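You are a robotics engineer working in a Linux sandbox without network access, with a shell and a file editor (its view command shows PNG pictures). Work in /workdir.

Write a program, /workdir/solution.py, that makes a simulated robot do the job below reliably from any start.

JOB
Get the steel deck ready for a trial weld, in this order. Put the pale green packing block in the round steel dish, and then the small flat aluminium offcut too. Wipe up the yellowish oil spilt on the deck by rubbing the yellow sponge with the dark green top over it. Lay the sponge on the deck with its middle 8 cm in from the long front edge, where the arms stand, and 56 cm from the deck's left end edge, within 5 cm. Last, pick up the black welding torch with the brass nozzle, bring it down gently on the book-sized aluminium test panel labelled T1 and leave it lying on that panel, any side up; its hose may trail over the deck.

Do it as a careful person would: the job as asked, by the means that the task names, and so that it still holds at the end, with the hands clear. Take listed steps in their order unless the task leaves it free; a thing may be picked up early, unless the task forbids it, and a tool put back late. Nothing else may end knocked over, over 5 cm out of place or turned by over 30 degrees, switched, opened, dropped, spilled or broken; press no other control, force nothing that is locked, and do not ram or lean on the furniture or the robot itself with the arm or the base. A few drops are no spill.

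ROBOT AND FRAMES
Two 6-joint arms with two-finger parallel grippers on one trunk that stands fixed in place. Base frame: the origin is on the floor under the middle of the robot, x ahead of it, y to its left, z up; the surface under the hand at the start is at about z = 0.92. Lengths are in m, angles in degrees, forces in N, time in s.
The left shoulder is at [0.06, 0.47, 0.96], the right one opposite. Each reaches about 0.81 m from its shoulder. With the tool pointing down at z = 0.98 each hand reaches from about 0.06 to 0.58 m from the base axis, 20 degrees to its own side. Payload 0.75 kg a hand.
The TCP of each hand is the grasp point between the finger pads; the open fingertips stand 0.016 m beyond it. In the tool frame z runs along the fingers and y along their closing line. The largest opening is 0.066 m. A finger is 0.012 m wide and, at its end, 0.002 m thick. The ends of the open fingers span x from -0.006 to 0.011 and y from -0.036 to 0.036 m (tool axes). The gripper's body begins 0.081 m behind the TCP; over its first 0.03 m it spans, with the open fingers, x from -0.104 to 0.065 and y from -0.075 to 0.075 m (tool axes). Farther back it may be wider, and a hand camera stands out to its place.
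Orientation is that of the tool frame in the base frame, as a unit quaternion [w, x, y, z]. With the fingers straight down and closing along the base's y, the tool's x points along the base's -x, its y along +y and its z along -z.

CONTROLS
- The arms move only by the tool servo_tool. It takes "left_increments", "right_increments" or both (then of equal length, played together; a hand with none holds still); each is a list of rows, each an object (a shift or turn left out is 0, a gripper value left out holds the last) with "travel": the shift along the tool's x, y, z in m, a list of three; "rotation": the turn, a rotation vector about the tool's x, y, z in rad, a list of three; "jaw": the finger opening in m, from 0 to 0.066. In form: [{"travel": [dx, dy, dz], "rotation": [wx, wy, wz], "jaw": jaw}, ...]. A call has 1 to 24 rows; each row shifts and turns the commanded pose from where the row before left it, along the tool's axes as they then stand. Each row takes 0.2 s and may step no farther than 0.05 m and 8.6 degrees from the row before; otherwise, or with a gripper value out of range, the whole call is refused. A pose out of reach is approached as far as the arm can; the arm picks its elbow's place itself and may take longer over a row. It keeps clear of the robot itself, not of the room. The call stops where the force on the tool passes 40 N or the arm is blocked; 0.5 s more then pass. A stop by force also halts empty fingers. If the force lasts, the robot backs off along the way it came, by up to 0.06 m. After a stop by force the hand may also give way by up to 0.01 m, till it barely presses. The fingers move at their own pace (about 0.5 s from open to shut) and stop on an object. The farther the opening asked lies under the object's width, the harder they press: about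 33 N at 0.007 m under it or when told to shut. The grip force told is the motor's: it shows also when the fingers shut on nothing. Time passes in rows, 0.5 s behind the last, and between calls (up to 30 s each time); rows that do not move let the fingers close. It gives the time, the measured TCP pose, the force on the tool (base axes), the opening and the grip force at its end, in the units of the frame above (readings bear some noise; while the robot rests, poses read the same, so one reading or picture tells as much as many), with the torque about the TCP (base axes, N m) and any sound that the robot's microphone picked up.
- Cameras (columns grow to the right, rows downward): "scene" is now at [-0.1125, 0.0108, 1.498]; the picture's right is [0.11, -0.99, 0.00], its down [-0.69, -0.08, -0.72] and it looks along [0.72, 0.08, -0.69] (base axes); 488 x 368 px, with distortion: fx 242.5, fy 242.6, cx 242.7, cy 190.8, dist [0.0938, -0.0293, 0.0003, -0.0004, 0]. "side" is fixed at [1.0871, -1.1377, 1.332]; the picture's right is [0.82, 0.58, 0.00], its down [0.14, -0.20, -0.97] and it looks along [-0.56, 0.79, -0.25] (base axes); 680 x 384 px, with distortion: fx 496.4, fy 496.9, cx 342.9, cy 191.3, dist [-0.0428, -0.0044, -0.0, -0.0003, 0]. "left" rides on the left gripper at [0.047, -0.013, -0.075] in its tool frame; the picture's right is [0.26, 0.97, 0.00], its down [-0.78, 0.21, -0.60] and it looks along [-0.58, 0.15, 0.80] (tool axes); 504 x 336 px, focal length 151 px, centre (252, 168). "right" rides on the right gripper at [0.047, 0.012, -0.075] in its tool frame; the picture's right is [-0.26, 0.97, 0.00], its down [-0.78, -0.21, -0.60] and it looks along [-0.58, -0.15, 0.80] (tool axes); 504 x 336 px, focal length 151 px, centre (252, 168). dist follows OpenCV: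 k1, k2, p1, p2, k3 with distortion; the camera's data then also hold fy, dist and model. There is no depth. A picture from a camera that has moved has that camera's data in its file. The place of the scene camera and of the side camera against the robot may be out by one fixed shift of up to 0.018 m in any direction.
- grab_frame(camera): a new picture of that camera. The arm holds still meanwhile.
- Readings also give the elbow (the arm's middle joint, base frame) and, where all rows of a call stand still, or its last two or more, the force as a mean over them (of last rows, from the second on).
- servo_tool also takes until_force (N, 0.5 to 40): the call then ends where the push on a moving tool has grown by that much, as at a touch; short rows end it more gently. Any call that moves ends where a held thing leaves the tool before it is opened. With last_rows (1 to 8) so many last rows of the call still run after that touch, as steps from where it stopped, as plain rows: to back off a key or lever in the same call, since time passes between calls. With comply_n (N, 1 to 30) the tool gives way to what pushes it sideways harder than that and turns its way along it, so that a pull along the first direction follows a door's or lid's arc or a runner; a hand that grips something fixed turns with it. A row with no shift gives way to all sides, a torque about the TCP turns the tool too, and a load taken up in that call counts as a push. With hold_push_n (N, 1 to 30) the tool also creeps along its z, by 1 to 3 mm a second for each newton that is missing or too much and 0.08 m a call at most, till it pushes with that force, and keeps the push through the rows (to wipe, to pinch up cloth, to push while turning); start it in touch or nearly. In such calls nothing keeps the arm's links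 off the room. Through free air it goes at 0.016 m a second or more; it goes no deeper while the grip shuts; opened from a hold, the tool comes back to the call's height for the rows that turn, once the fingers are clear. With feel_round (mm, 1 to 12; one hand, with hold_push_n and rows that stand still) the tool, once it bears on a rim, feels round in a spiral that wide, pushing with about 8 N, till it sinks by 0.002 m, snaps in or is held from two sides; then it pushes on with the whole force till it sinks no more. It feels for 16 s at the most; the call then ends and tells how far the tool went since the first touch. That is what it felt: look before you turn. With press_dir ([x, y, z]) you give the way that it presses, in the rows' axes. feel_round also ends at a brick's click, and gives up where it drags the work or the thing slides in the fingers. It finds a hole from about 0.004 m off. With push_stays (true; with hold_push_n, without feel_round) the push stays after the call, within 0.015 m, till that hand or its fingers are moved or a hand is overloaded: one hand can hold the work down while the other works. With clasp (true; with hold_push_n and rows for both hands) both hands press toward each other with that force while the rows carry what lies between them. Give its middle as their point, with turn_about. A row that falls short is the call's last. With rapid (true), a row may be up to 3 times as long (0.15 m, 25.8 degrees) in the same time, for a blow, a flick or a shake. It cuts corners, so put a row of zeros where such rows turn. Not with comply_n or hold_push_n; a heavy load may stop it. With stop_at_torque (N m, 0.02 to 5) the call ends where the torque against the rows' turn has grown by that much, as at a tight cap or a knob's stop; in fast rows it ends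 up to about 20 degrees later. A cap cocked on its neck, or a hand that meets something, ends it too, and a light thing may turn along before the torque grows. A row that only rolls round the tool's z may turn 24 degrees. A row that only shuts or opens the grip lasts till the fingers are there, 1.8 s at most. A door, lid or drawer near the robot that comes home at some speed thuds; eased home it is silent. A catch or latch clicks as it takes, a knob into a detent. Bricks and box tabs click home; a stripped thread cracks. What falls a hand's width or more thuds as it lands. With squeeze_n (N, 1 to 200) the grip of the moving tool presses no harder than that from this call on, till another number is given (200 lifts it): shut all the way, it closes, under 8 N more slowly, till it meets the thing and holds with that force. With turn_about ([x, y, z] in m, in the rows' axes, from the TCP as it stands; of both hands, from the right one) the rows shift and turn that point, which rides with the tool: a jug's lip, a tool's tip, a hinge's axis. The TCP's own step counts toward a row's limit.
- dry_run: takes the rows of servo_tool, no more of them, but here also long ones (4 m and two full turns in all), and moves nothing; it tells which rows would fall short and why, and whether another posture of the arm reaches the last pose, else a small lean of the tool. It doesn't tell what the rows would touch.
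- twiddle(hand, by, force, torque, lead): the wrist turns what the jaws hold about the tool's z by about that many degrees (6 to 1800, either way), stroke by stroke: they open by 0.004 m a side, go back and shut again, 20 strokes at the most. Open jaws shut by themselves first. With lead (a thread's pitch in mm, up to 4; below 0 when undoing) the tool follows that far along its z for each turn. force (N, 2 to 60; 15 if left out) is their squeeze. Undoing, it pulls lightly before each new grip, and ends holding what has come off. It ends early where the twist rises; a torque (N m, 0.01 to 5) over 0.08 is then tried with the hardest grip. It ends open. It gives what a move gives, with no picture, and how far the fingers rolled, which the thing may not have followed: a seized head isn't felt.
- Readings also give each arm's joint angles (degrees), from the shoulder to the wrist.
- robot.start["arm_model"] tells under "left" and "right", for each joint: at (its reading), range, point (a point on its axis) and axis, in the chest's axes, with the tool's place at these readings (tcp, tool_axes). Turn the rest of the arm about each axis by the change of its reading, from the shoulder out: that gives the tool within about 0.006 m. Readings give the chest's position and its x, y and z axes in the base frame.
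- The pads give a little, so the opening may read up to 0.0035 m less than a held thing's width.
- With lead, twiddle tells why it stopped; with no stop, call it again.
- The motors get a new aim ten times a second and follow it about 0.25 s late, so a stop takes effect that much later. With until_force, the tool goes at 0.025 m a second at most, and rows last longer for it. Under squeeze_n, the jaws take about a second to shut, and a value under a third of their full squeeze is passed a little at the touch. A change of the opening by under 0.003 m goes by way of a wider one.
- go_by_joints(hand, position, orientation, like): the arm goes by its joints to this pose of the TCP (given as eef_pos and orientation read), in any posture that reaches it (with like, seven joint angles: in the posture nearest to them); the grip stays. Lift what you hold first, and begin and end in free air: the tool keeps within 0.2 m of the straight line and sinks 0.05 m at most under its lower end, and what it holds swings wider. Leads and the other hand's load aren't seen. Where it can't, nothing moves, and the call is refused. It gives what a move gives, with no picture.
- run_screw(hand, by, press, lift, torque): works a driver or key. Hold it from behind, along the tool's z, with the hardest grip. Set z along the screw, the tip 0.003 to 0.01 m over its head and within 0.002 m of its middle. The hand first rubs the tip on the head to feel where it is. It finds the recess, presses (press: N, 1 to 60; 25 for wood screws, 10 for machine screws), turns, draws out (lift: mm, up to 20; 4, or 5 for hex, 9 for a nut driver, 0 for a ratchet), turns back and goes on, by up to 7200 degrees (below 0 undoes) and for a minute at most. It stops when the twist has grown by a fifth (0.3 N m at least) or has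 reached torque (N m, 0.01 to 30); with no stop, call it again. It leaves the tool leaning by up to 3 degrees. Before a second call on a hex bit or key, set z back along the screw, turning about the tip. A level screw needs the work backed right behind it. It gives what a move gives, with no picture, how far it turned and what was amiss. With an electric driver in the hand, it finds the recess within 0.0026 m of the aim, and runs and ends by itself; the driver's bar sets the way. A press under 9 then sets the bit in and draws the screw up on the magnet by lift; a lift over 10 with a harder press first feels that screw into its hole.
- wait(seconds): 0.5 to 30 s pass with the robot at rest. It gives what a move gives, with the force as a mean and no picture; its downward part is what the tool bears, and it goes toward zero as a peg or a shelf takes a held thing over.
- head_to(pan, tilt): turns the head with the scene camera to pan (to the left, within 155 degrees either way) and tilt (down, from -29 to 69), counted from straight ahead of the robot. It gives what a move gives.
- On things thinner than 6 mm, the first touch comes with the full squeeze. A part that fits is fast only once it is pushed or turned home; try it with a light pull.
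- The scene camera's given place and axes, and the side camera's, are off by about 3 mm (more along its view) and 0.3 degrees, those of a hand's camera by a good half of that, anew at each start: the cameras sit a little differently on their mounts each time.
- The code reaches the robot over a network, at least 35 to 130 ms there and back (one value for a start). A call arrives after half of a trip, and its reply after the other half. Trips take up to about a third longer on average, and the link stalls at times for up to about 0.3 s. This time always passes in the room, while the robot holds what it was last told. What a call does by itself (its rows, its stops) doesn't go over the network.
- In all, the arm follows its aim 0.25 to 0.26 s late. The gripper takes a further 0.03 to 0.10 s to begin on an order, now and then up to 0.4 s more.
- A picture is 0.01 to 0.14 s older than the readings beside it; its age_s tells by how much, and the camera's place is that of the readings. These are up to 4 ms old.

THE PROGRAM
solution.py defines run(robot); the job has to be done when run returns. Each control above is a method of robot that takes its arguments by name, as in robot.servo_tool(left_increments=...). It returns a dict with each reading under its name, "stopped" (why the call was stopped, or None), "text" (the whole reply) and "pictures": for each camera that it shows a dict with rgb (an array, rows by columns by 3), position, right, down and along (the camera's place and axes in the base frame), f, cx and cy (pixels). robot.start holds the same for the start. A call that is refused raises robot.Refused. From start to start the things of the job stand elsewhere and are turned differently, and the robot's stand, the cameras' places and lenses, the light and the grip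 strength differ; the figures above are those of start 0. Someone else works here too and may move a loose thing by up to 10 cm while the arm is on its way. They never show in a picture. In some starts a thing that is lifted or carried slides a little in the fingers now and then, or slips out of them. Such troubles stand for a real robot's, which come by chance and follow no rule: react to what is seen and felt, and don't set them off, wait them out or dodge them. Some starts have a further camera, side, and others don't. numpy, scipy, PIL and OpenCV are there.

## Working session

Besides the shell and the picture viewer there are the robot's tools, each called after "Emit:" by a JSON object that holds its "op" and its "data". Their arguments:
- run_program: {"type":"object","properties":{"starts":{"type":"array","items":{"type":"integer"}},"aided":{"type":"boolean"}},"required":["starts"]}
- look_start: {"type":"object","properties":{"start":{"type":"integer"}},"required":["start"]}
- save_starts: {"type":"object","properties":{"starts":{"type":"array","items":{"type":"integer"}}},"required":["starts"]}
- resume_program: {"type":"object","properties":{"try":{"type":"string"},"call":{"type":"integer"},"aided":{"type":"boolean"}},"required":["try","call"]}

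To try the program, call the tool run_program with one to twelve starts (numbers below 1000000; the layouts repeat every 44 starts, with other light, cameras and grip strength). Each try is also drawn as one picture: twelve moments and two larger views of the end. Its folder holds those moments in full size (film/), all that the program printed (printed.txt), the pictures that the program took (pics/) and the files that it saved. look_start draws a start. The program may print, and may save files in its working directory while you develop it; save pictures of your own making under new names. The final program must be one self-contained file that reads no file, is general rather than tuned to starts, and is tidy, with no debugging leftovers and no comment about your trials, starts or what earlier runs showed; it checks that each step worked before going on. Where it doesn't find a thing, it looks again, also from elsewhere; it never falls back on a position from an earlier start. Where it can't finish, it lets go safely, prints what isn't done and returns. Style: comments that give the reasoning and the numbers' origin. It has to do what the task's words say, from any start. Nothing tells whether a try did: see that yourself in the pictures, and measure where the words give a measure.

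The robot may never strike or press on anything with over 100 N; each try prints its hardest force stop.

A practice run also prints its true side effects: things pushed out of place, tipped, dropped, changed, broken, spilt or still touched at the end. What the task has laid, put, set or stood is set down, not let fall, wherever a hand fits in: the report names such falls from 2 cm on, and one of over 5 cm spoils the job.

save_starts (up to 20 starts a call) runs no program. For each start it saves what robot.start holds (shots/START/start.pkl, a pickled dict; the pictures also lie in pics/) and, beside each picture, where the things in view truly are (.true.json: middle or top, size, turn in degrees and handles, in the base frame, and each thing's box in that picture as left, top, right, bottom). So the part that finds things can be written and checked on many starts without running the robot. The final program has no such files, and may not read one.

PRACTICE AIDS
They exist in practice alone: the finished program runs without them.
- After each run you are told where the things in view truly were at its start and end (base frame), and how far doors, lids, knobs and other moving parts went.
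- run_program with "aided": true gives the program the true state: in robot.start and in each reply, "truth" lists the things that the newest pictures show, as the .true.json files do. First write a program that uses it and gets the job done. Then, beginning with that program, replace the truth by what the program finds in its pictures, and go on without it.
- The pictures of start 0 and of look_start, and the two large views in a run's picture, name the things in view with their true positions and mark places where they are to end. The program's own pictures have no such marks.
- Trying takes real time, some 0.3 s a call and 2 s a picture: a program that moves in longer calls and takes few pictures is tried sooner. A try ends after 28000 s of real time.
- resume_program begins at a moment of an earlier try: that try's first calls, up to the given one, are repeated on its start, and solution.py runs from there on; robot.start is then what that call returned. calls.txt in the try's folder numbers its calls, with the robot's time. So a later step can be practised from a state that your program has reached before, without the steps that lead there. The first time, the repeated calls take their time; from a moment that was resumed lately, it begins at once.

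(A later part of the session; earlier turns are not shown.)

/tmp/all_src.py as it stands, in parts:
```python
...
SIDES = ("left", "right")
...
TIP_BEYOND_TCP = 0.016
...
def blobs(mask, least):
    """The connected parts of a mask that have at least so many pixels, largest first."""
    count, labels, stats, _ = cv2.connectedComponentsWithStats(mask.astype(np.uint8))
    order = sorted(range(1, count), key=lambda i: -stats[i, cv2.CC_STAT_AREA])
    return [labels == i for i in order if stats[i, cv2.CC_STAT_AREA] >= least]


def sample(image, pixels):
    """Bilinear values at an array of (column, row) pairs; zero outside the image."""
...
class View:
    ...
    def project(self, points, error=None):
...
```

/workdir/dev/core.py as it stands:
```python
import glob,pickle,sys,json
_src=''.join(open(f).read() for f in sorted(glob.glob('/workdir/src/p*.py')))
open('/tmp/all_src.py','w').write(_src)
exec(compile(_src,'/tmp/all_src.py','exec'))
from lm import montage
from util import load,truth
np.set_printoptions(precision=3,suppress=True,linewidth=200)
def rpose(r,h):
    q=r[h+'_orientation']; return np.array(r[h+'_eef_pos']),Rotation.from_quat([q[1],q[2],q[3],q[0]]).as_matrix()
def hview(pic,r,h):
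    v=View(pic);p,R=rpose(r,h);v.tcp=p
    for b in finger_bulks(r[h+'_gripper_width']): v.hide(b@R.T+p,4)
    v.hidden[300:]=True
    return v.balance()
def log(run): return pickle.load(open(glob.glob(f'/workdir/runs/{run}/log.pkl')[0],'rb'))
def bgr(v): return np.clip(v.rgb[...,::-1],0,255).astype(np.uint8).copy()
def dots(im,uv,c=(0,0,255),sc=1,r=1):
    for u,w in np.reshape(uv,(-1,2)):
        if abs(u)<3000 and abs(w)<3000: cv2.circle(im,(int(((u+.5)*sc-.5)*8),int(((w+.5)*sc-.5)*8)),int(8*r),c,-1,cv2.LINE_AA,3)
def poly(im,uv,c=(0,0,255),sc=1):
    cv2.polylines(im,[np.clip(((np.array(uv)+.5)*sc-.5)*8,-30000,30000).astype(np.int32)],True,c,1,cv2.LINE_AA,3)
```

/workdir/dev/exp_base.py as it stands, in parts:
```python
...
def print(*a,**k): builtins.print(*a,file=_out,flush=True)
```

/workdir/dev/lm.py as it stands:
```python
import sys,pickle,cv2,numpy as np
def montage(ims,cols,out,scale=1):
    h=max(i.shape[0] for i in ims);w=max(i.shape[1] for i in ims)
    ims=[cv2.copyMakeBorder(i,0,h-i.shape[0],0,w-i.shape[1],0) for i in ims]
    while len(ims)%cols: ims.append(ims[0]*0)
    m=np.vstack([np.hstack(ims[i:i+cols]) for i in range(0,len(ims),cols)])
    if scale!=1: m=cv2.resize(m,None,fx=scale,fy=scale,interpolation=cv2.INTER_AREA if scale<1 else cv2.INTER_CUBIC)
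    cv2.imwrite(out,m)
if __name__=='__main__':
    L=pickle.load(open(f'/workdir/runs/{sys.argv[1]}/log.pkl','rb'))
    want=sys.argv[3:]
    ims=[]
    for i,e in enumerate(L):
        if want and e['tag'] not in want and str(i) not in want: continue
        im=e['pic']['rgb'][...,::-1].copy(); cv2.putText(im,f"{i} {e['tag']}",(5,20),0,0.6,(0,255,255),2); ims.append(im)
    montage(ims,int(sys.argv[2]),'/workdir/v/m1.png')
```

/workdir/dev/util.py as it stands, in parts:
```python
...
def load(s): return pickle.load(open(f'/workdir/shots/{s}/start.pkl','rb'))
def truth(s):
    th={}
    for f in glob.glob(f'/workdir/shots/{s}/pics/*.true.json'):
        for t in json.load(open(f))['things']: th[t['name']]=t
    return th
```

View /workdir/start0/pics/000_scene.png

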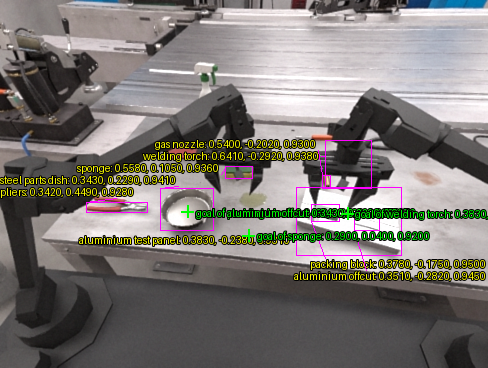

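```bash
cd /workdir/dev; python3 - <<'E'
from core import *
for r in ['005_start4','005_start9','005_start19','006_start4','007_start19']:
    L=log(r); print(r,[(i,e['tag'],e['cam'][0]) for i,e in enumerate(L)])
L=log('007_start19'); 
for k,t in L[0]['truth'].items(): print(k,{a:b for a,b in t.items() if a not in('name','box')})
E
python3 lm.py 005_start19 3 home p1 p2 b1 o1 o2 t1 t2 d1 d2 s1 s2; cat ../runs/007_start19/out.txt | head -60
```

```text
005_start4 [(0, 'home', 's'), (1, 'right', 's'), (2, 'p1', 'r'), (3, 'p2', 'r'), (4, 'p3', 'r'), (5, 'p4', 'r'), (6, 'p5', 'r'), (7, 'b1', 'r'), (8, 'b2', 'r'), (9, 'o2', 'r'), (10, 'o3', 'r'), (11, 'o1', 'r'), (12, 't1', 'r'), (13, 't2', 'r'), (14, 'd1', 'l'), (15, 'd2', 'l'), (16, 's1', 'l'), (17, 's2', 'l')]
005_start9 [(0, 'home', 's'), (1, 'right', 's'), (2, 'p1', 'r'), (3, 'p2', 'r'), (4, 'p3', 'r'), (5, 'p4', 'r'), (6, 'p5', 'r'), (7, 'b1', 'r'), (8, 'b2', 'r'), (9, 'o2', 'r'), (10, 'o3', 'r'), (11, 'o1', 'r'), (12, 't1', 'r'), (13, 't2', 'r'), (14, 'd1', 'l'), (15, 'd2', 'l'), (16, 's1', 'l'), (17, 's2', 'l')]
005_start19 [(0, 'home', 's'), (1, 'right', 's'), (2, 'p1', 'r'), (3, 'p2', 'r'), (4, 'p3', 'r'), (5, 'p4', 'r'), (6, 'p5', 'r'), (7, 'b1', 'r'), (8, 'b2', 'r'), (9, 'o2', 'r'), (10, 'o3', 'r'), (11, 'o1', 'r'), (12, 't1', 'r'), (13, 't2', 'r'), (14, 'd1', 'l'), (15, 'd2', 'l'), (16, 's1', 'l'), (17, 's2', 'l')]
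006_start4 [(0, 'home', 's'), (1, 'hover', 'r'), (2, 'touch', 'r'), (3, 'shut', 'r'), (4, 'lift', 'r'), (5, 'over', 'r'), (6, 'set', 'r'), (7, 'left', 'r'), (8, 'hover', 'r'), (9, 'touch', 'r'), (10, 'shut', 'r'), (11, 'lift', 'r'), (12, 'over', 'r'), (13, 'set', 'r'), (14, 'left', 'r'), (15, 'end', 's')]
007_start19 [(0, 'home', 's'), (1, 'hover', 'r'), (2, 'hover', 'r'), (3, 'sp', 's'), (4, 'splook', 'l'), (5, 'splook', 'l'), (6, 'splook', 'l'), (7, 'spat', 'l'), (8, 'spat', 'l'), (9, 'spat', 'l'), (10, 'wipe0', 'l'), (11, 'wipe1', 'l'), (12, 'wipe1', 'l'), (13, 'wiped', 's'), (14, 'wipe0', 'l'), (15, 'wipe1', 'l'), (16, 'wipe1', 'l'), (17, 'wiped', 's'), (18, 'wipe0', 'l'), (19, 'wipe1', 'l'), (20, 'wipe1', 'l'), (21, 'wiped', 's'), (22, 'laid', 's')]
packing block {'centre': [0.404, -0.365, 0.95], 'size': [0.072, 0.04, 0.016], 'yaw': 87.0, 'tilt': 0, 'foot_top_z': [0.942, 0.958]}
steel parts dish {'centre': [0.294, 0.141, 0.941], 'size': [0.15, 0.146, 0.042], 'yaw': -105.0, 'tilt': 0, 'foot_top_z': [0.92, 0.962]}
aluminium offcut {'centre': [0.41, -0.255, 0.945], 'size': [0.06, 0.024, 0.006], 'yaw': 87.0, 'tilt': 0, 'foot_top_z': [0.942, 0.948]}
sponge {'centre': [0.461, 0.152, 0.936], 'corners': [[0.506, 0.122, 0.923], [0.506, 0.182, 0.923], [0.416, 0.182, 0.937], [0.416, 0.122, 0.923]], 'top_z': 0.952}
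steel deck {'top': [0.57, -0.2, 0.92], 'size': [1.4, 0.64], 'yaw': -90.0}
welding torch {'centre': [0.641, -0.342, 0.938], 'size': [0.203, 0.038, 0.276], 'yaw': -90.0, 'tilt': 92, 'foot_top_z': [0.909, 0.966], 'handles': [[0.707, -0.366, 0.941]]}
aluminium test panel {'centre': [0.387, -0.304, 0.931], 'size': [0.26, 0.15, 0.022], 'yaw': 87.0, 'tilt': 0, 'foot_top_z': [0.92, 0.942]}
gas nozzle {'centre': [0.54, -0.252, 0.93], 'size': [0.022, 0.022, 0.056], 'yaw': -90.0, 'tilt': 92, 'foot_top_z': [0.917, 0.942]}
torch trigger {'centre': [0.662, -0.353, 0.939], 'moves': 'slides', 'axis': [0.74, 0.67, 0.0], 'now': -0.0, 'shut_open': [0.0, 0.005]}
pliers {'centre': [0.342, 0.399, 0.928], 'size': [0.173, 0.04, 0.016], 'yaw': -90.0, 'tilt': 1, 'foot_top_z': [0.918, 0.937], 'handles': [[0.35, 0.439, 0.927]]}
  #1 2.8 l n=11  [0.2734, 0.4711, 1.1492] F[9.8, 0.4, 6.2] w=0.066 g=0.0 
  #2 4.4 r n=5  [0.2772, -0.4696, 1.1486] F[10.9, 1.0, 7.4] w=0.066 g=0.1 
  #4 PIC 0 scene home
  #5 8.4 r n=11  [0.4013, -0.3679, 1.0515] F[-12.3, -4.5, -5.5] w=0.066 g=0.0 
  #6 9.4 r n=2  [0.4052, -0.3656, 1.0017] F[0.7, 0.6, 7.0] w=0.066 g=0.1 
  #7 10.2 r n=1  [0.404, -0.3653, 0.9952] F[1.5, -0.5, 7.3] w=0.066 g=0.0 
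  #8 PIC 1 right hover
  #9 13.2 r n=15 {'until_force': 5} [0.4049, -0.3641, 0.9583] F[-2.9, -1.0, -3.0] w=0.066 g=0.1 
  #10 14.7 r n=1  [0.4034, -0.3647, 0.9588] F[-7.5, -2.6, -0.6] w=0.0381 g=31.3 
  #11 16.0 r n=2  [0.4045, -0.3635, 1.0062] F[5.1, 2.5, 5.3] w=0.0 g=25.2 
  #12 20.6 r n=20  [0.2701, -0.6193, 1.0161] F[2.7, -0.9, -5.5] w=0.0 g=25.4 
  #13 21.6 r n=2  [0.2697, -0.6196, 0.982] F[0.3, 0.9, 6.0] w=0.0 g=25.0 
  #14 24.9 r n=15 {'until_force': 5} [0.2689, -0.6196, 0.9355] F[-0.6, 0.6, -2.6] w=0.0 g=25.5 
  #15 25.9 r n=1  [0.2662, -0.6202, 0.9359] F[-3.3, -0.1, 1.8] w=0.0144 g=0.2 
  #16 27.1 r n=3  [0.2677, -0.6192, 1.0073] F[1.7, -2.1, -9.0] w=0.015 g=0.1 
  #17 31.7 r n=20  [0.4104, -0.2602, 1.0454] F[-13.7, -9.8, -8.0] w=0.0499 g=0.1 
  #18 32.7 r n=2  [0.4102, -0.2573, 0.9976] F[2.1, 0.8, 6.3] w=0.0499 g=0.0 
  #19 33.5 r n=1  [0.4101, -0.2559, 0.9934] F[-0.1, -1.3, 4.6] w=0.0499 g=0.0 
  #20 PIC 2 right hover
  #21 36.4 r n=15 {'until_force': 5} [0.4109, -0.2539, 0.9584] F[-4.4, -2.3, -3.1] w=0.0501 g=0.8 
  #22 37.4 r n=1  [0.4093, -0.2548, 0.9586] F[-8.6, -5.1, -0.5] w=0.0228 g=32.8 
  #23 38.4 r n=2  [0.4108, -0.254, 1.0037] F[1.1, 1.3, -8.6] w=0.0228 g=32.6 
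  #24 43.0 r n=20  [0.3688, -0.6166, 1.0239] F[-12.4, 6.2, -7.4] w=0.0228 g=32.5 
  #25 44.0 r n=2  [0.3701, -0.6187, 0.9858] F[1.7, -0.1, 7.1] w=0.0228 g=33.0 
  #26 47.4 r n=15 {'until_force': 5} [0.3686, -0.6187, 0.9364] F[-3.6, 2.1, -2.6] w=0.0228 g=32.9 
  #27 48.4 r n=1  [0.3667, -0.619, 0.9366] F[-6.1, 2.5, -2.5] w=0.0376 g=0.0 
  #28 49.4 r n=2  [0.3688, -0.6204, 1.0048] F[1.1, 1.5, -8.0] w=0.0378 g=0.0 
  #29 51.8 r n=9  [0.2766, -0.4737, 1.1471] F[1.6, -0.2, -8.2] w=0.0378 g=0.0 
  #30 PIC 3 scene sp
  #31 54.6 l n=10  [0.4277, 0.1555, 1.0206] F[-12.0, 12.7, -5.3] w=0.066 g=0.0 
  #32 55.4 l n=1  [0.4319, 0.1494, 1.0181] F[-12.3, 14.4, -6.2] w=0.066 g=0.0 
  #33 56.2 l n=1  [0.4319, 0.1488, 1.0184] F[-4.3, 6.6, -0.1] w=0.066 g=0.1 
  #34 57.0 l n=1  [0.4321, 0.1485, 1.0184] F[4.9, -4.1, 5.3] w=0.066 g=0.1 
  #35 PIC 4 left splook
sponge 0.9795 [0.4568 0.1486 0.92  ] -0.3792 [ 0.1248 -2.8199] -0.0039 [0.4321 0.1485 1.0145]
  #36 58.1 l n=1  [0.4332, 0.1491, 1.0067] F[0.4, -1.3, 5.7] w=0.066 g=0.0 
  #37 58.9 l n=1  [0.4339, 0.1489, 1.0002] F[1.5, -3.3, 7.6] w=0.066 g=0.1 
  #38 PIC 5 left splook
sponge 0.9791 [0.4562 0.149  0.92  ] 179.5453 [ 0.3514 -2.6156] -0.0034 [0.4339 0.1489 0.9968]
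  #39 59.8 l n=1  [0.4392, 0.1488, 0.9918] F[1.9, -3.9, 7.3] w=0.066 g=0.1 
  #40 60.6 l n=1  [0.44, 0.1488, 0.9862] F[1.4, -2.8, 7.7] w=0.066 g=0.1 
  #41 PIC 6 left splook
sponge 0.9813 [0.456  0.1496 0.92  ] 179.6722 [ 0.357  -2.4648] -0.0025 [0.44   0.1488 0.9837]
  #42 61.6 l n=1  [0.4404, 0.1488, 0.9813] F[2.0, -3.2, 7.7] w=0.066 g=0.0 
  #43 62.4 l n=1  [0.4414, 0.1497, 0.9797] F[2.4, -4.4, 6.4] w=0.066 g=0.0 
  #44 64.1 l n=6  [0.4568, 0.1511, 0.9526] F[1.9, -2.9, 9.5] w=0.066 g=0.0 
  #45 64.9 l n=1  [0.4576, 0.1509, 0.949] F[1.8, -2.3, 10.1] w=0.066 g=0.0 
  #46 65.7 l n=1  [0.4563, 0.1505, 0.9458] F[3.1, -2.0, 6.5] w=0.066 g=0.1 
  #47 66.5 l n=1  [0.4556, 0.1497, 0.9452] F[-1.9, 3.0, 1.5] w=0.066 g=0.1 
  #48 PIC 7 left spat
{'name': 'sponge', 'centre': [0.462, 0.152, 0.954], 'corners': [[0.513, 0.134, 0.94], [0.498, 0.192, 0.968], [0.411, 0.17, 0.968], [0.426, 0.113, 0.94]], 'top_z': 0.987}
  #49 67.8 l n=1  [0.4544, 0.1492, 0.9445] F[-0.1, -0.3, 3.8] w=0.0447 g=2.1 
  #50 PIC 8 left spat
{'name': 'sponge', 'centre': [0.461, 0.152, 0.955], 'corners': [[0.511, 0.133, 0.937], [0.499, 0.186, 0.975], [0.412, 0.17, 0.973], [0.421, 0.121, 0.945]], 'top_z': 0.99}
  #51 69.4 l n=2  [0.4536, 0.1501, 0.9747] F[-4.5, 3.2, -9.2] w=0.0437 g=1.8 
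  #52 PIC 9 left spat
{'name': 'sponge', 'centre': [0.461, 0.153, 0.985], 'corners': [[0.51, 0.135, 0.965], [0.499, 0.185, 1.006], [0.412, 0.17, 1.004], [0.42, 0.123, 0.973]], 'top_z': 1.02}
  #53 72.0 l n=7  [0.4389, -0.0163, 1.002] F[-17.9, 22.5, -8.2] w=0.0437 g=1.7 
  #54 73.5 l n=1  [0.4382, -0.0173, 0.9614] F[-0.7, 2.0, -2.3] w=0.0433 g=1.7 
  #55 74.8 l n=1  [0.4378, -0.0179, 0.9574] F[-6.0, 7.1, -4.2] w=0.0429 g=1.7 
```

View /workdir/v/m1.png

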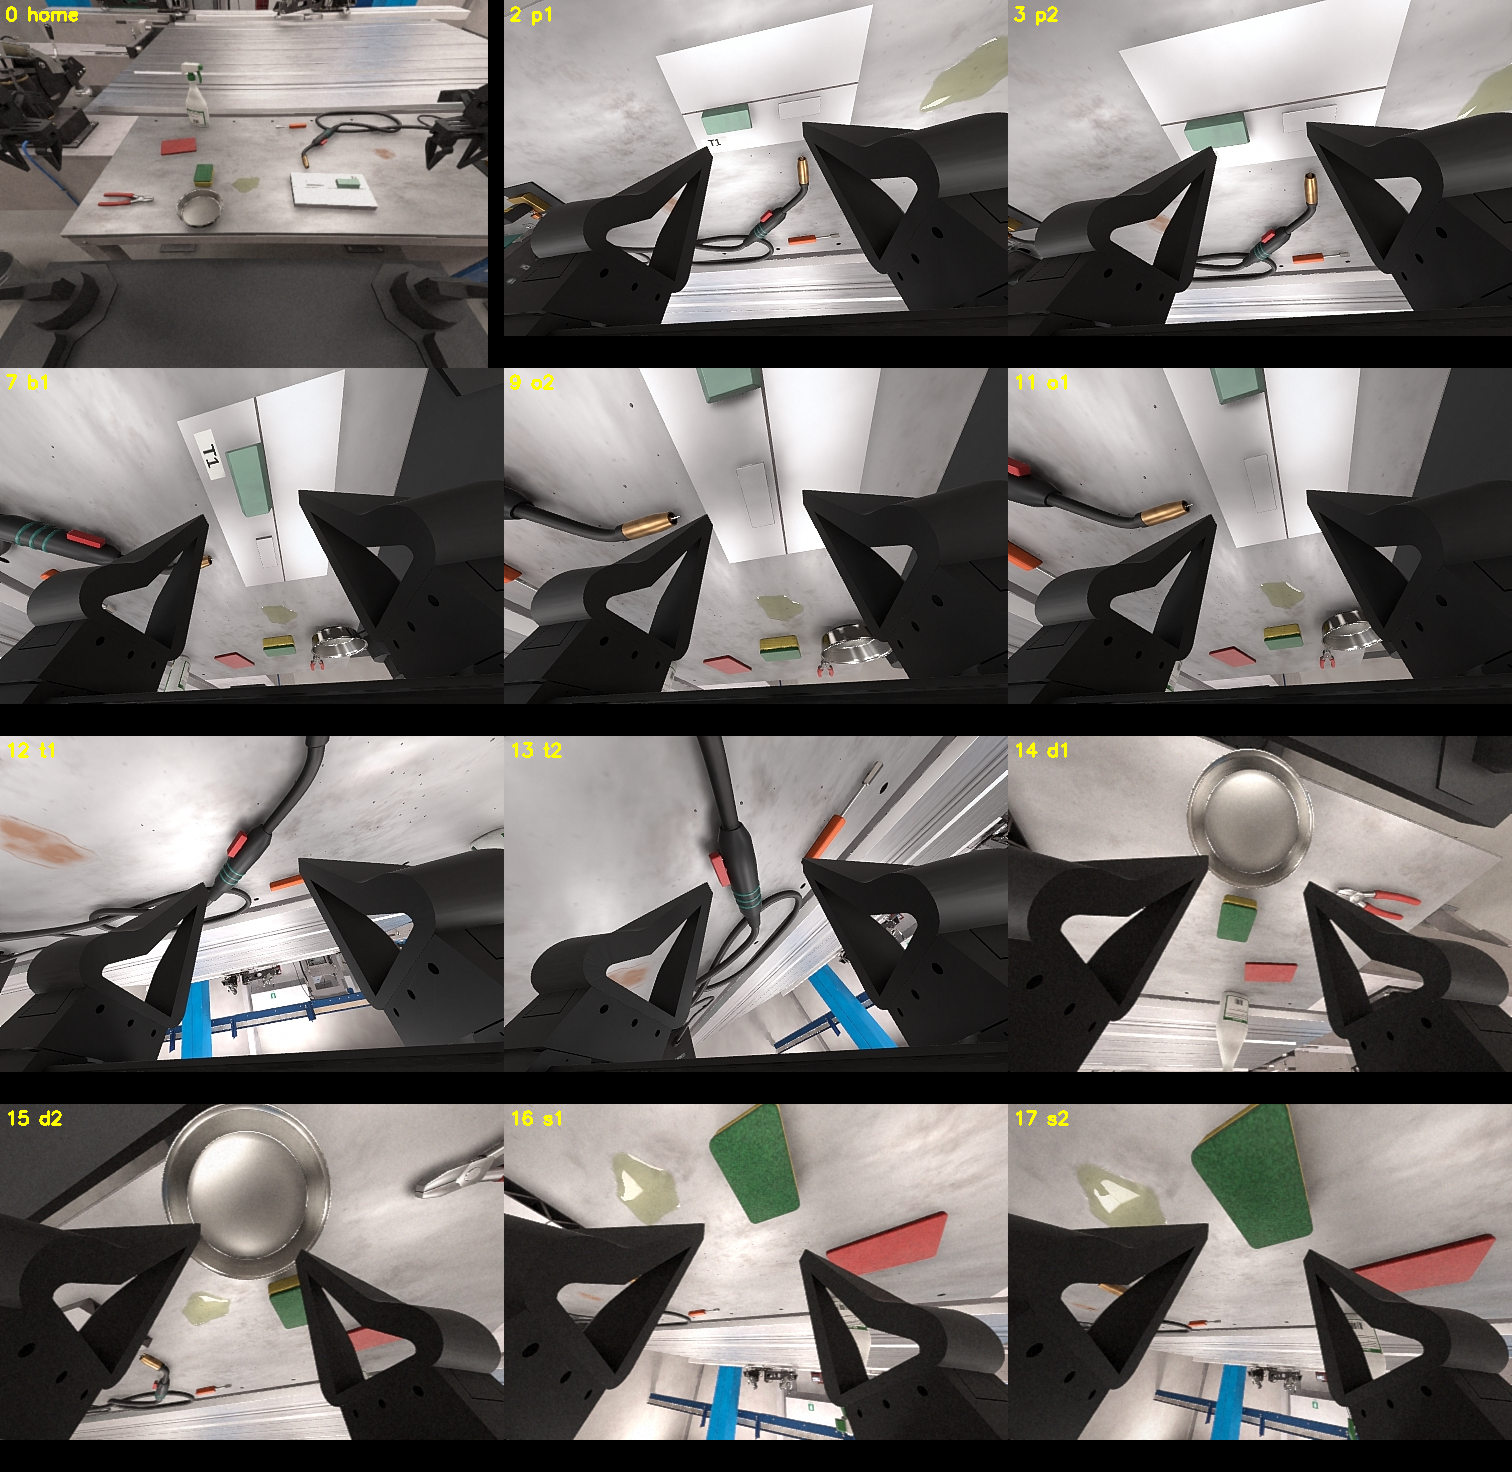

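```bash
cd /workdir/dev; cat finger.py; cat t8.py; cat ../tab.py; python3 - <<'E'
from core import *
for s in range(44):
    T=truth(s); D=T['steel deck']['top'] if 'steel deck' in T else None
    g=lambda n:(np.round(T[n]['centre'][:2],2).tolist() if n in T else None)
    print(s,D[:2],'dish',g('steel parts dish'),'sp',g('sponge'),'pan',g('aluminium test panel'),T.get('aluminium test panel',{}).get('yaw'),'blk',g('packing block'),'off',g('aluminium offcut'))
E
```

```text
import cv2,numpy as np
def fmask(p):
    v=cv2.GaussianBlur(p['rgb'].max(2),(0,0),1)
    m=cv2.morphologyEx((v<80).astype(np.uint8),cv2.MORPH_OPEN,np.ones((5,5)))
    n,l=cv2.connectedComponents(m);keep=np.unique(l[-30:]);m=np.isin(l,keep[keep>0]).astype(np.uint8)
    m[:100]=0
    return cv2.dilate(m,np.ones((13,13)))
from core import *
L=log('007_start19');ims=[]
for i in (4,5,6):
    e=L[i];v=hview(e['pic'],e['r'],'left');p,R=rpose(e['r'],'left')
    o,P,err=max((fit_shape(v,q,SPONGE_SHAPE,DECK_Z) for q in green_patches(v,False)),key=lambda r:r[0])
    dark=blur(v.rgb.max(2),.7)<75;tips=[]
    im=cv2.resize(bgr(v),None,fx=4,fy=4,interpolation=cv2.INTER_CUBIC)
    for sg in(1,-1):
        c=v.project(p+R@[.006,sg*.033,.016]);x0,y0=int(c[0])-12,int(c[1])-12
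        yy,xx=np.nonzero(dark[y0:y0+25,x0:x0+25]);ray=v.rays(np.c_[xx+x0,yy+y0])@R;ee=(v.eye-p)@R
        Q=ee+ray*(.016-ee[2])/ray[:,2:];k=np.argsort(Q[:,0]-sg*Q[:,1]*1.0)[-3:];tips.append(Q[k].mean(0))
        dots(im,v.project(p+np.array([[x,sg*y,z] for x in(-.006,.006) for y in(.034,) for z in(.016,0,-.016)])@R.T),sc=4,r=2)
    lean=turn([err[0],err[1],0])
    print(np.array(tips)*1000,'sponge top corners in tool',(P.place(oblong(.09,.06,.032))-p-err[2]*UP)@(lean@R)*1000)
    uv=v.project(P.place(SPONGE_SHAPE),err);poly(im,uv[16:],sc=4);ims.append(im[100:800,700:1350])
montage(ims[1:],2,'/workdir/v/m1.png')
import json,glob,pickle
for s in range(44):
    th={}
    for f in glob.glob(f'shots/{s}/pics/*.true.json'):
        for t in json.load(open(f))['things']: th[t['name']]=t
    d=pickle.load(open(f'shots/{s}/start.pkl','rb'))
    def c(n):
        t=th.get(n)
        if not t: return n+':-'
        return f"{n.split()[-1][:5]} {t.get('centre',t.get('top'))} {t.get('yaw','')}"
    print(s,*[c(n) for n in ['steel deck','packing block','aluminium offcut','aluminium test panel','steel parts dish','sponge','welding torch','gas nozzle']], sep=' | ')
    print('     ',[ (n,t.get('centre',t.get('top'))) for n,t in th.items() if n not in ['steel deck','packing block','aluminium offcut','aluminium test panel','steel parts dish','sponge','welding torch','gas nozzle']], d['head pan, tilt'], d['pictures']['scene']['position'], d['pictures']['scene']['f'], list(d['pictures']))
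0 [0.57, -0.15] dish [0.34, 0.23] sp [0.56, 0.1] pan [0.38, -0.24] -104.0 blk [0.38, -0.18] off [0.35, -0.28]
1 [0.57, -0.15] dish [0.3, 0.22] sp [0.52, 0.34] pan [0.34, -0.18] 78.0 blk [0.35, -0.24] off [0.37, -0.13]
2 [0.62, -0.3] dish [0.36, 0.08] sp [0.59, -0.01] pan [0.45, -0.42] 91.0 blk [0.47, -0.48] off [0.47, -0.37]
3 [0.62, -0.3] dish [0.38, 0.11] sp [0.64, -0.0] pan [0.38, -0.35] 20.0 blk [0.32, -0.39] off [0.43, -0.35]
4 [0.57, -0.3] dish [0.31, 0.08] sp [0.48, 0.11] pan [0.36, -0.34] -103.0 blk [0.35, -0.27] off [0.33, -0.38]
5 [0.57, -0.2] dish [0.29, 0.18] sp [0.52, 0.22] pan [0.38, -0.28] -90.0 blk [0.36, -0.22] off [0.36, -0.34]
6 [0.57, -0.15] dish [0.29, 0.23] sp [0.47, 0.28] pan [0.37, -0.25] 83.0 blk [0.38, -0.32] off [0.39, -0.21]
7 [0.57, -0.15] dish [0.34, 0.25] sp [0.54, 0.12] pan [0.4, -0.32] -83.0 blk [0.37, -0.27] off [0.38, -0.38]
8 [0.57, -0.05] dish [0.3, 0.3] sp [0.53, 0.34] pan [0.29, -0.17] 97.0 blk [0.31, -0.22] off [0.3, -0.12]
9 [0.57, -0.05] dish [0.3, 0.35] sp [0.48, 0.34] pan [0.35, -0.14] -108.0 blk [0.35, -0.08] off [0.32, -0.18]
10 [0.57, -0.25] dish [0.31, 0.14] sp [0.52, 0.07] pan [0.36, -0.41] -120.0 blk [0.37, -0.35] off [0.31, -0.44]
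11 [0.57, -0.15] dish [0.29, 0.2] sp [0.49, 0.3] pan [0.31, -0.19] 110.0 blk [0.35, -0.24] off [0.31, -0.14]
12 [0.62, -0.2] dish [0.4, 0.2] sp [0.55, 0.21] pan [0.39, -0.23] -164.0 blk [0.44, -0.19] off [0.33, -0.22]
13 [0.62, -0.1] dish [0.38, 0.3] sp [0.59, 0.18] pan [0.37, -0.22] -78.0 blk [0.34, -0.16] off [0.36, -0.27]
14 [0.57, -0.25] dish [0.3, 0.08] sp [0.44, 0.05] pan [0.36, -0.32] -115.0 blk [0.36, -0.25] off [0.32, -0.35]
15 [0.57, -0.15] dish [0.32, 0.2] sp [0.47, 0.28] pan [0.36, -0.23] -92.0 blk [0.35, -0.17] off [0.34, -0.28]
16 [0.62, -0.1] dish [0.43, 0.26] sp [0.64, 0.21] pan [0.42, -0.13] 77.0 blk [0.43, -0.19] off [0.45, -0.08]
17 [0.57, -0.3] dish [0.31, 0.09] sp [0.53, 0.14] pan [0.39, -0.3] 87.0 blk [0.4, -0.37] off [0.41, -0.26]
18 [0.57, -0.3] dish [0.31, 0.04] sp [0.48, 0.05] pan [0.37, -0.37] -85.0 blk [0.34, -0.31] off [0.36, -0.42]
19 [0.57, -0.2] dish [0.29, 0.14] sp [0.46, 0.15] pan [0.39, -0.3] 87.0 blk [0.4, -0.36] off [0.41, -0.26]
20 [0.57, -0.25] dish [0.3, 0.12] sp [0.5, 0.08] pan [0.36, -0.32] -113.0 blk [0.36, -0.26] off [0.32, -0.36]
21 [0.57, -0.15] dish [0.34, 0.24] sp [0.51, 0.26] pan [0.33, -0.19] 23.0 blk [0.28, -0.24] off [0.39, -0.19]
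22 [0.57, -0.25] dish [0.31, 0.15] sp [0.49, 0.17] pan [0.32, -0.33] -18.0 blk [0.26, -0.33] off [0.36, -0.37]
23 [0.57, -0.25] dish [0.29, 0.16] sp [0.51, 0.12] pan [0.36, -0.4] -57.0 blk [0.31, -0.36] off [0.37, -0.46]
24 [0.57, -0.25] dish [0.3, 0.12] sp [0.48, 0.23] pan [0.32, -0.38] 88.0 blk [0.34, -0.44] off [0.34, -0.33]
25 [0.57, -0.25] dish [0.31, 0.11] sp [0.52, 0.11] pan [0.35, -0.27] -91.0 blk [0.33, -0.21] off [0.33, -0.32]
26 [0.57, -0.15] dish [0.3, 0.26] sp [0.43, 0.17] pan [0.34, -0.23] -103.0 blk [0.33, -0.16] off [0.3, -0.27]
27 [0.57, -0.3] dish [0.29, 0.07] sp [0.55, -0.02] pan [0.33, -0.35] -76.0 blk [0.3, -0.3] off [0.32, -0.4]
28 [0.57, -0.15] dish [0.32, 0.23] sp [0.5, 0.23] pan [0.33, -0.21] -8.0 blk [0.26, -0.22] off [0.37, -0.24]
29 [0.57, -0.25] dish [0.34, 0.16] sp [0.56, 0.07] pan [0.33, -0.28] -60.0 blk [0.28, -0.24] off [0.34, -0.34]
30 [0.57, -0.3] dish [0.34, 0.05] sp [0.5, 0.1] pan [0.39, -0.42] 93.0 blk [0.41, -0.48] off [0.41, -0.37]
31 [0.57, -0.2] dish [0.32, 0.21] sp [0.56, 0.1] pan [0.32, -0.24] -170.0 blk [0.38, -0.21] off [0.27, -0.23]
32 [0.57, -0.25] dish [0.28, 0.08] sp [0.48, 0.1] pan [0.38, -0.27] -98.0 blk [0.37, -0.21] off [0.35, -0.32]
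33 [0.57, -0.15] dish [0.32, 0.22] sp [0.48, 0.16] pan [0.29, -0.19] -99.0 blk [0.28, -0.13] off [0.26, -0.24]
34 [0.57, -0.15] dish [0.32, 0.25] sp [0.5, 0.31] pan [0.32, -0.32] -4.0 blk [0.26, -0.33] off [0.37, -0.34]
35 [0.57, -0.15] dish [0.31, 0.2] sp [0.61, 0.19] pan [0.35, -0.18] -82.0 blk [0.32, -0.12] off [0.33, -0.23]
36 [0.57, -0.3] dish [0.34, 0.07] sp [0.47, 0.13] pan [0.32, -0.48] -89.0 blk [0.3, -0.42] off [0.3, -0.53]
37 [0.62, -0.1] dish [0.39, 0.24] sp [0.55, 0.21] pan [0.39, -0.24] 67.0 blk [0.38, -0.3] off [0.43, -0.2]
38 [0.57, -0.15] dish [0.31, 0.26] sp [0.58, 0.18] pan [0.33, -0.3] 177.0 blk [0.39, -0.28] off [0.28, -0.28]
39 [0.62, -0.25] dish [0.34, 0.15] sp [0.53, 0.07] pan [0.42, -0.38] -86.0 blk [0.4, -0.32] off [0.41, -0.43]
40 [0.57, -0.25] dish [0.31, 0.1] sp [0.53, 0.1] pan [0.37, -0.27] 91.0 blk [0.39, -0.33] off [0.38, -0.22]
41 [0.57, -0.15] dish [0.3, 0.24] sp [0.48, 0.3] pan [0.36, -0.21] 60.0 blk [0.35, -0.27] off [0.4, -0.17]
42 [0.57, -0.15] dish [0.36, 0.26] sp [0.61, 0.18] pan [0.33, -0.26] -72.0 blk [0.3, -0.21] off [0.33, -0.32]
43 [0.57, -0.25] dish [0.3, 0.12] sp [0.45, 0.17] pan [0.33, -0.2] 1.0 blk [0.27, -0.22] off [0.38, -0.22]
```

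```bash
cd /workdir/dev; cat > t9.py <<'E'
from core import *
def tips(view,p,R):
    out=[]
    for sign in (1,-1):
        x,y=np.meshgrid(np.arange(-.002,.016,.0002),np.arange(.026,.044,.0002))
        local=np.stack([x,sign*y,np.full_like(x,TIP_BEYOND_TCP)],-1)
        light=sample(view.rgb.mean(2),view.project(local@R.T+p))
        lo,hi=np.percentile(light,(5,70))
        dark=blobs(light<(lo+hi)/2,50)[0]
        k=np.argsort((x-y)[dark])[-10:]
        out.append(np.r_[local[dark][k].mean(0)[:2],lo/1000,hi/1000])
    return np.array(out)
ims=[];G=[]
for s in range(44):
    d=load(s)
    for h in SIDES:
        v=hview(d['pictures'][h],d,h);p,R=rpose(d,h);t=tips(v,p,R)*1000
        G.append([t[0,1]-t[1,1],t[:,0].mean(),t[:,1].mean(),t[0,0]-t[1,0],*t[:,2],*t[:,3]])
        if s<6:
            im=cv2.resize(bgr(v),None,fx=4,fy=4,interpolation=cv2.INTER_CUBIC)
            dots(im,v.project(np.c_[t[:,:2]/1000,[.016]*2]@R.T+p),sc=4,r=2); ims.append(im[400:720,720:1300])
G=np.array(G);np.set_printoptions(precision=1)
print(np.c_[G[::2],G[1::2]]); montage(ims,3,'/workdir/v/m1.png')
E
python3 t9.py
```

```text
[[ 65.8   8.6   0.2  -0.2  43.9  39.8 252.4 187.5  69.1   7.1   1.3   0.2  36.9  37.4 159.4 216.5]
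 [ 68.3   7.1  -1.5  -0.2  30.2  35.8 207.  170.7  65.3   8.   -0.9   2.6  38.2  36.8 156.5 223.1]
 [ 63.    8.4  -1.9   1.   35.4  40.  124.8 186.7  67.8   7.    0.3   0.6  37.9  37.2 154.8 234.8]
 [ 63.    7.7  -2.8  -0.7  28.8  34.2 107.7 161.1  67.7   9.   -0.7  -0.1  35.4  30.3 170.3 187.3]
 [ 60.6   7.4  -3.5  -0.9  35.8  41.3 127.6 176.5  69.2   9.4  -0.    0.1  50.9  46.5 230.6 254.9]
 [ 59.9   7.7  -3.5   0.9  30.1  40.  110.5 186.   67.3   9.1  -0.9   0.2  39.3  40.2 155.8 253.1]
 [ 59.   12.9  -3.3   5.5  27.9  39.2 184.6 194.4  60.7   7.3   3.    6.2  36.1  36.  167.  216.6]
 [ 68.1   5.5  -0.6  -0.4  43.3  33.  210.2 167.6  65.6   7.2  -0.8  -0.1  45.1  44.1 178.4 239.8]
 [ 59.3   5.7  -3.4  -3.   27.8  33.4 161.5 165.   66.5   7.9  -0.5   0.3  38.5  36.1 156.8 232.9]
 [ 64.2  10.   -0.2   0.6  38.8  43.7 102.  197.1  67.4   8.3  -0.5   0.1  32.4  29.6 146.9 172.5]
 [ 68.8   9.9  -2.1  -0.2  39.   40.8 111.6 180.3  65.    8.6  -0.6   0.3  40.2  37.7 197.5 196.8]
 [ 60.8   5.1  -4.1  -5.7  31.7  38.1 236.5 191.2  60.4   9.9   4.1   1.4  34.7  31.8 166.5 207. ]
 [ 66.4   5.9  -0.2  -0.5  41.1  35.8 180.5 189.1  66.4   6.4  -0.6  -0.1  32.7  30.9 149.3 166.6]
 [ 59.2  11.9  -3.4   7.5  31.8  27.  186.1 152.   66.8   7.6   0.1   0.4  36.9  38.2 159.3 243. ]
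 [ 63.6   8.8  -0.3  -0.1  33.5  40.4 121.6 170.1  61.6   9.1  -4.7   5.5  37.6  36.1 178.2 225.4]
 [ 64.3   7.8   0.1  -0.8  29.9  30.6 220.  159.3  65.4   8.9  -0.8   0.1  39.6  39.8 167.9 225. ]
 [ 68.    9.2   0.3  -0.1  30.7  36.  175.8 174.9  65.3   7.    0.3  -0.2  38.7  38.5 159.9 145.6]
 [ 66.2   5.3   1.2   0.1  27.9  33.3 109.1 148.1  67.3   9.3   2.2   0.3  39.1  37.3 163.8 231.1]
 [ 67.7   7.4   1.1  -0.2  40.1  45.1 138.2 188.2  67.2   8.9   0.9   0.5  36.   36.8 173.3 224.6]
 [ 67.1   9.2  -1.5   0.4  35.2  39.4  81.8 194.5  64.7   7.3  -0.1   0.1  37.1  34.1 175.6 218.9]
 [ 65.7   9.3  -1.    0.3  29.1  35.   76.5 169.5  67.9   6.1  -1.6   0.3  42.1  38.7 178.8 241.5]
 [ 66.    9.7   0.2  -0.6  44.7  37.4 254.4 173.6  66.4   5.5   0.3   0.   38.6  38.6 155.8 235.8]
 [ 64.3   6.7  -1.3   0.   36.1  42.2 102.8 180.4  66.5   8.3   0.1   0.2  35.6  35.6 151.2 227.7]
 [ 62.3  10.   -1.    4.4  35.6  43.6 112.6 172.2  68.3   8.1  -1.5   0.5  38.4  41.1 166.3 253.3]
 [ 67.6   9.7  -1.3  -0.2  47.6  47.1 143.5 218.9  68.    5.7  -2.4   0.5  46.1  45.  182.3 253.7]
 [ 66.6   8.7  -1.8  -0.1  33.7  35.2 100.3 165.1  66.6   7.3  -0.3   0.2  41.8  40.3 201.7 247.2]
 [ 58.7   6.6  -3.2  -3.3  29.7  34.  210.1 176.1  66.8   6.8  -0.3   0.3  44.1  38.2 189.4 245.2]
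 [ 66.    8.7  -0.3   0.2  34.6  34.9  99.2 171.3  63.7   8.7   0.4  -0.2  39.   36.  163.9 194.7]
 [ 66.2   8.9   1.6  -0.2  32.7  32.  200.5 164.   67.    9.7   0.8   0.3  43.4  43.  166.8 243.9]
 [ 67.5   7.7   0.2  -0.3  30.2  38.8  99.5 159.8  70.8   9.5  -2.    0.2  37.7  37.2 161.  247.4]
 [ 66.    9.8  -1.3  -0.2  38.8  37.  123.7 183.4  65.2   7.9   0.8   0.4  43.3  41.5 187.3 253.5]
 [ 66.4   8.8  -1.2   0.   33.6  36.4 245.7 176.5  70.1   7.5   0.4   0.3  40.6  38.8 158.8 202. ]
 [ 67.4   7.8  -1.   -0.1  34.9  44.9 232.1 197.3  66.6   7.3   0.5   0.6  48.7  51.1 198.9 254.3]
 [ 64.3   8.1   0.2  -0.2  31.6  31.9 224.2 167.   67.4   8.6  -0.6   0.4  35.8  32.5 153.2 228. ]
 [ 67.6   8.3   1.3  -0.4  37.7  38.  214.7 178.7  66.7   9.5   0.3   0.6  51.2  50.4 197.8 195.6]
 [ 67.2  12.7   2.3   5.9  29.9  37.8 152.4 181.4  67.5  10.   -2.1   0.5  37.2  36.7 175.1 224.6]
 [ 62.3  10.1  -2.6   4.7  40.   45.9 116.4 195.9  66.5   9.4   0.1   0.1  42.6  39.4 185.6 226.9]
 [ 64.9   7.5   1.6  -0.3  50.6  35.6 243.7 190.1  59.7   8.5   3.4   1.3  46.6  44.7 212.5 190.9]
 [ 59.8  11.8  -1.2   7.7  33.8  33.9 169.3 179.7  68.    7.4  -1.1   0.1  37.6  37.3 157.6 234. ]
 [ 64.8   8.7  -0.9  -0.1  38.1  39.1 232.8 187.9  67.1   8.4   2.4  -0.1  41.2  40.3 162.6 238.4]
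 [ 59.6  10.9  -3.6   9.5  29.8  36.8 177.2 177.2  60.1   6.1   3.9   4.2  38.9  33.8 173.2 224.9]
 [ 59.3   4.7  -3.4  -4.5  30.3  34.8 235.3 170.2  67.5   6.8  -1.2   0.2  42.2  40.2 162.6 249.7]
 [ 67.1   8.5  -0.8  -0.   36.1  40.6 113.5 193.5  64.4   7.7  -0.9   0.5  31.8  30.5 137.5 207. ]
 [ 65.3   6.1  -1.6   0.2  36.7  42.6 124.  179.3  67.6   9.6  -0.5   0.4  38.5  34.2 178.2 192. ]]
```

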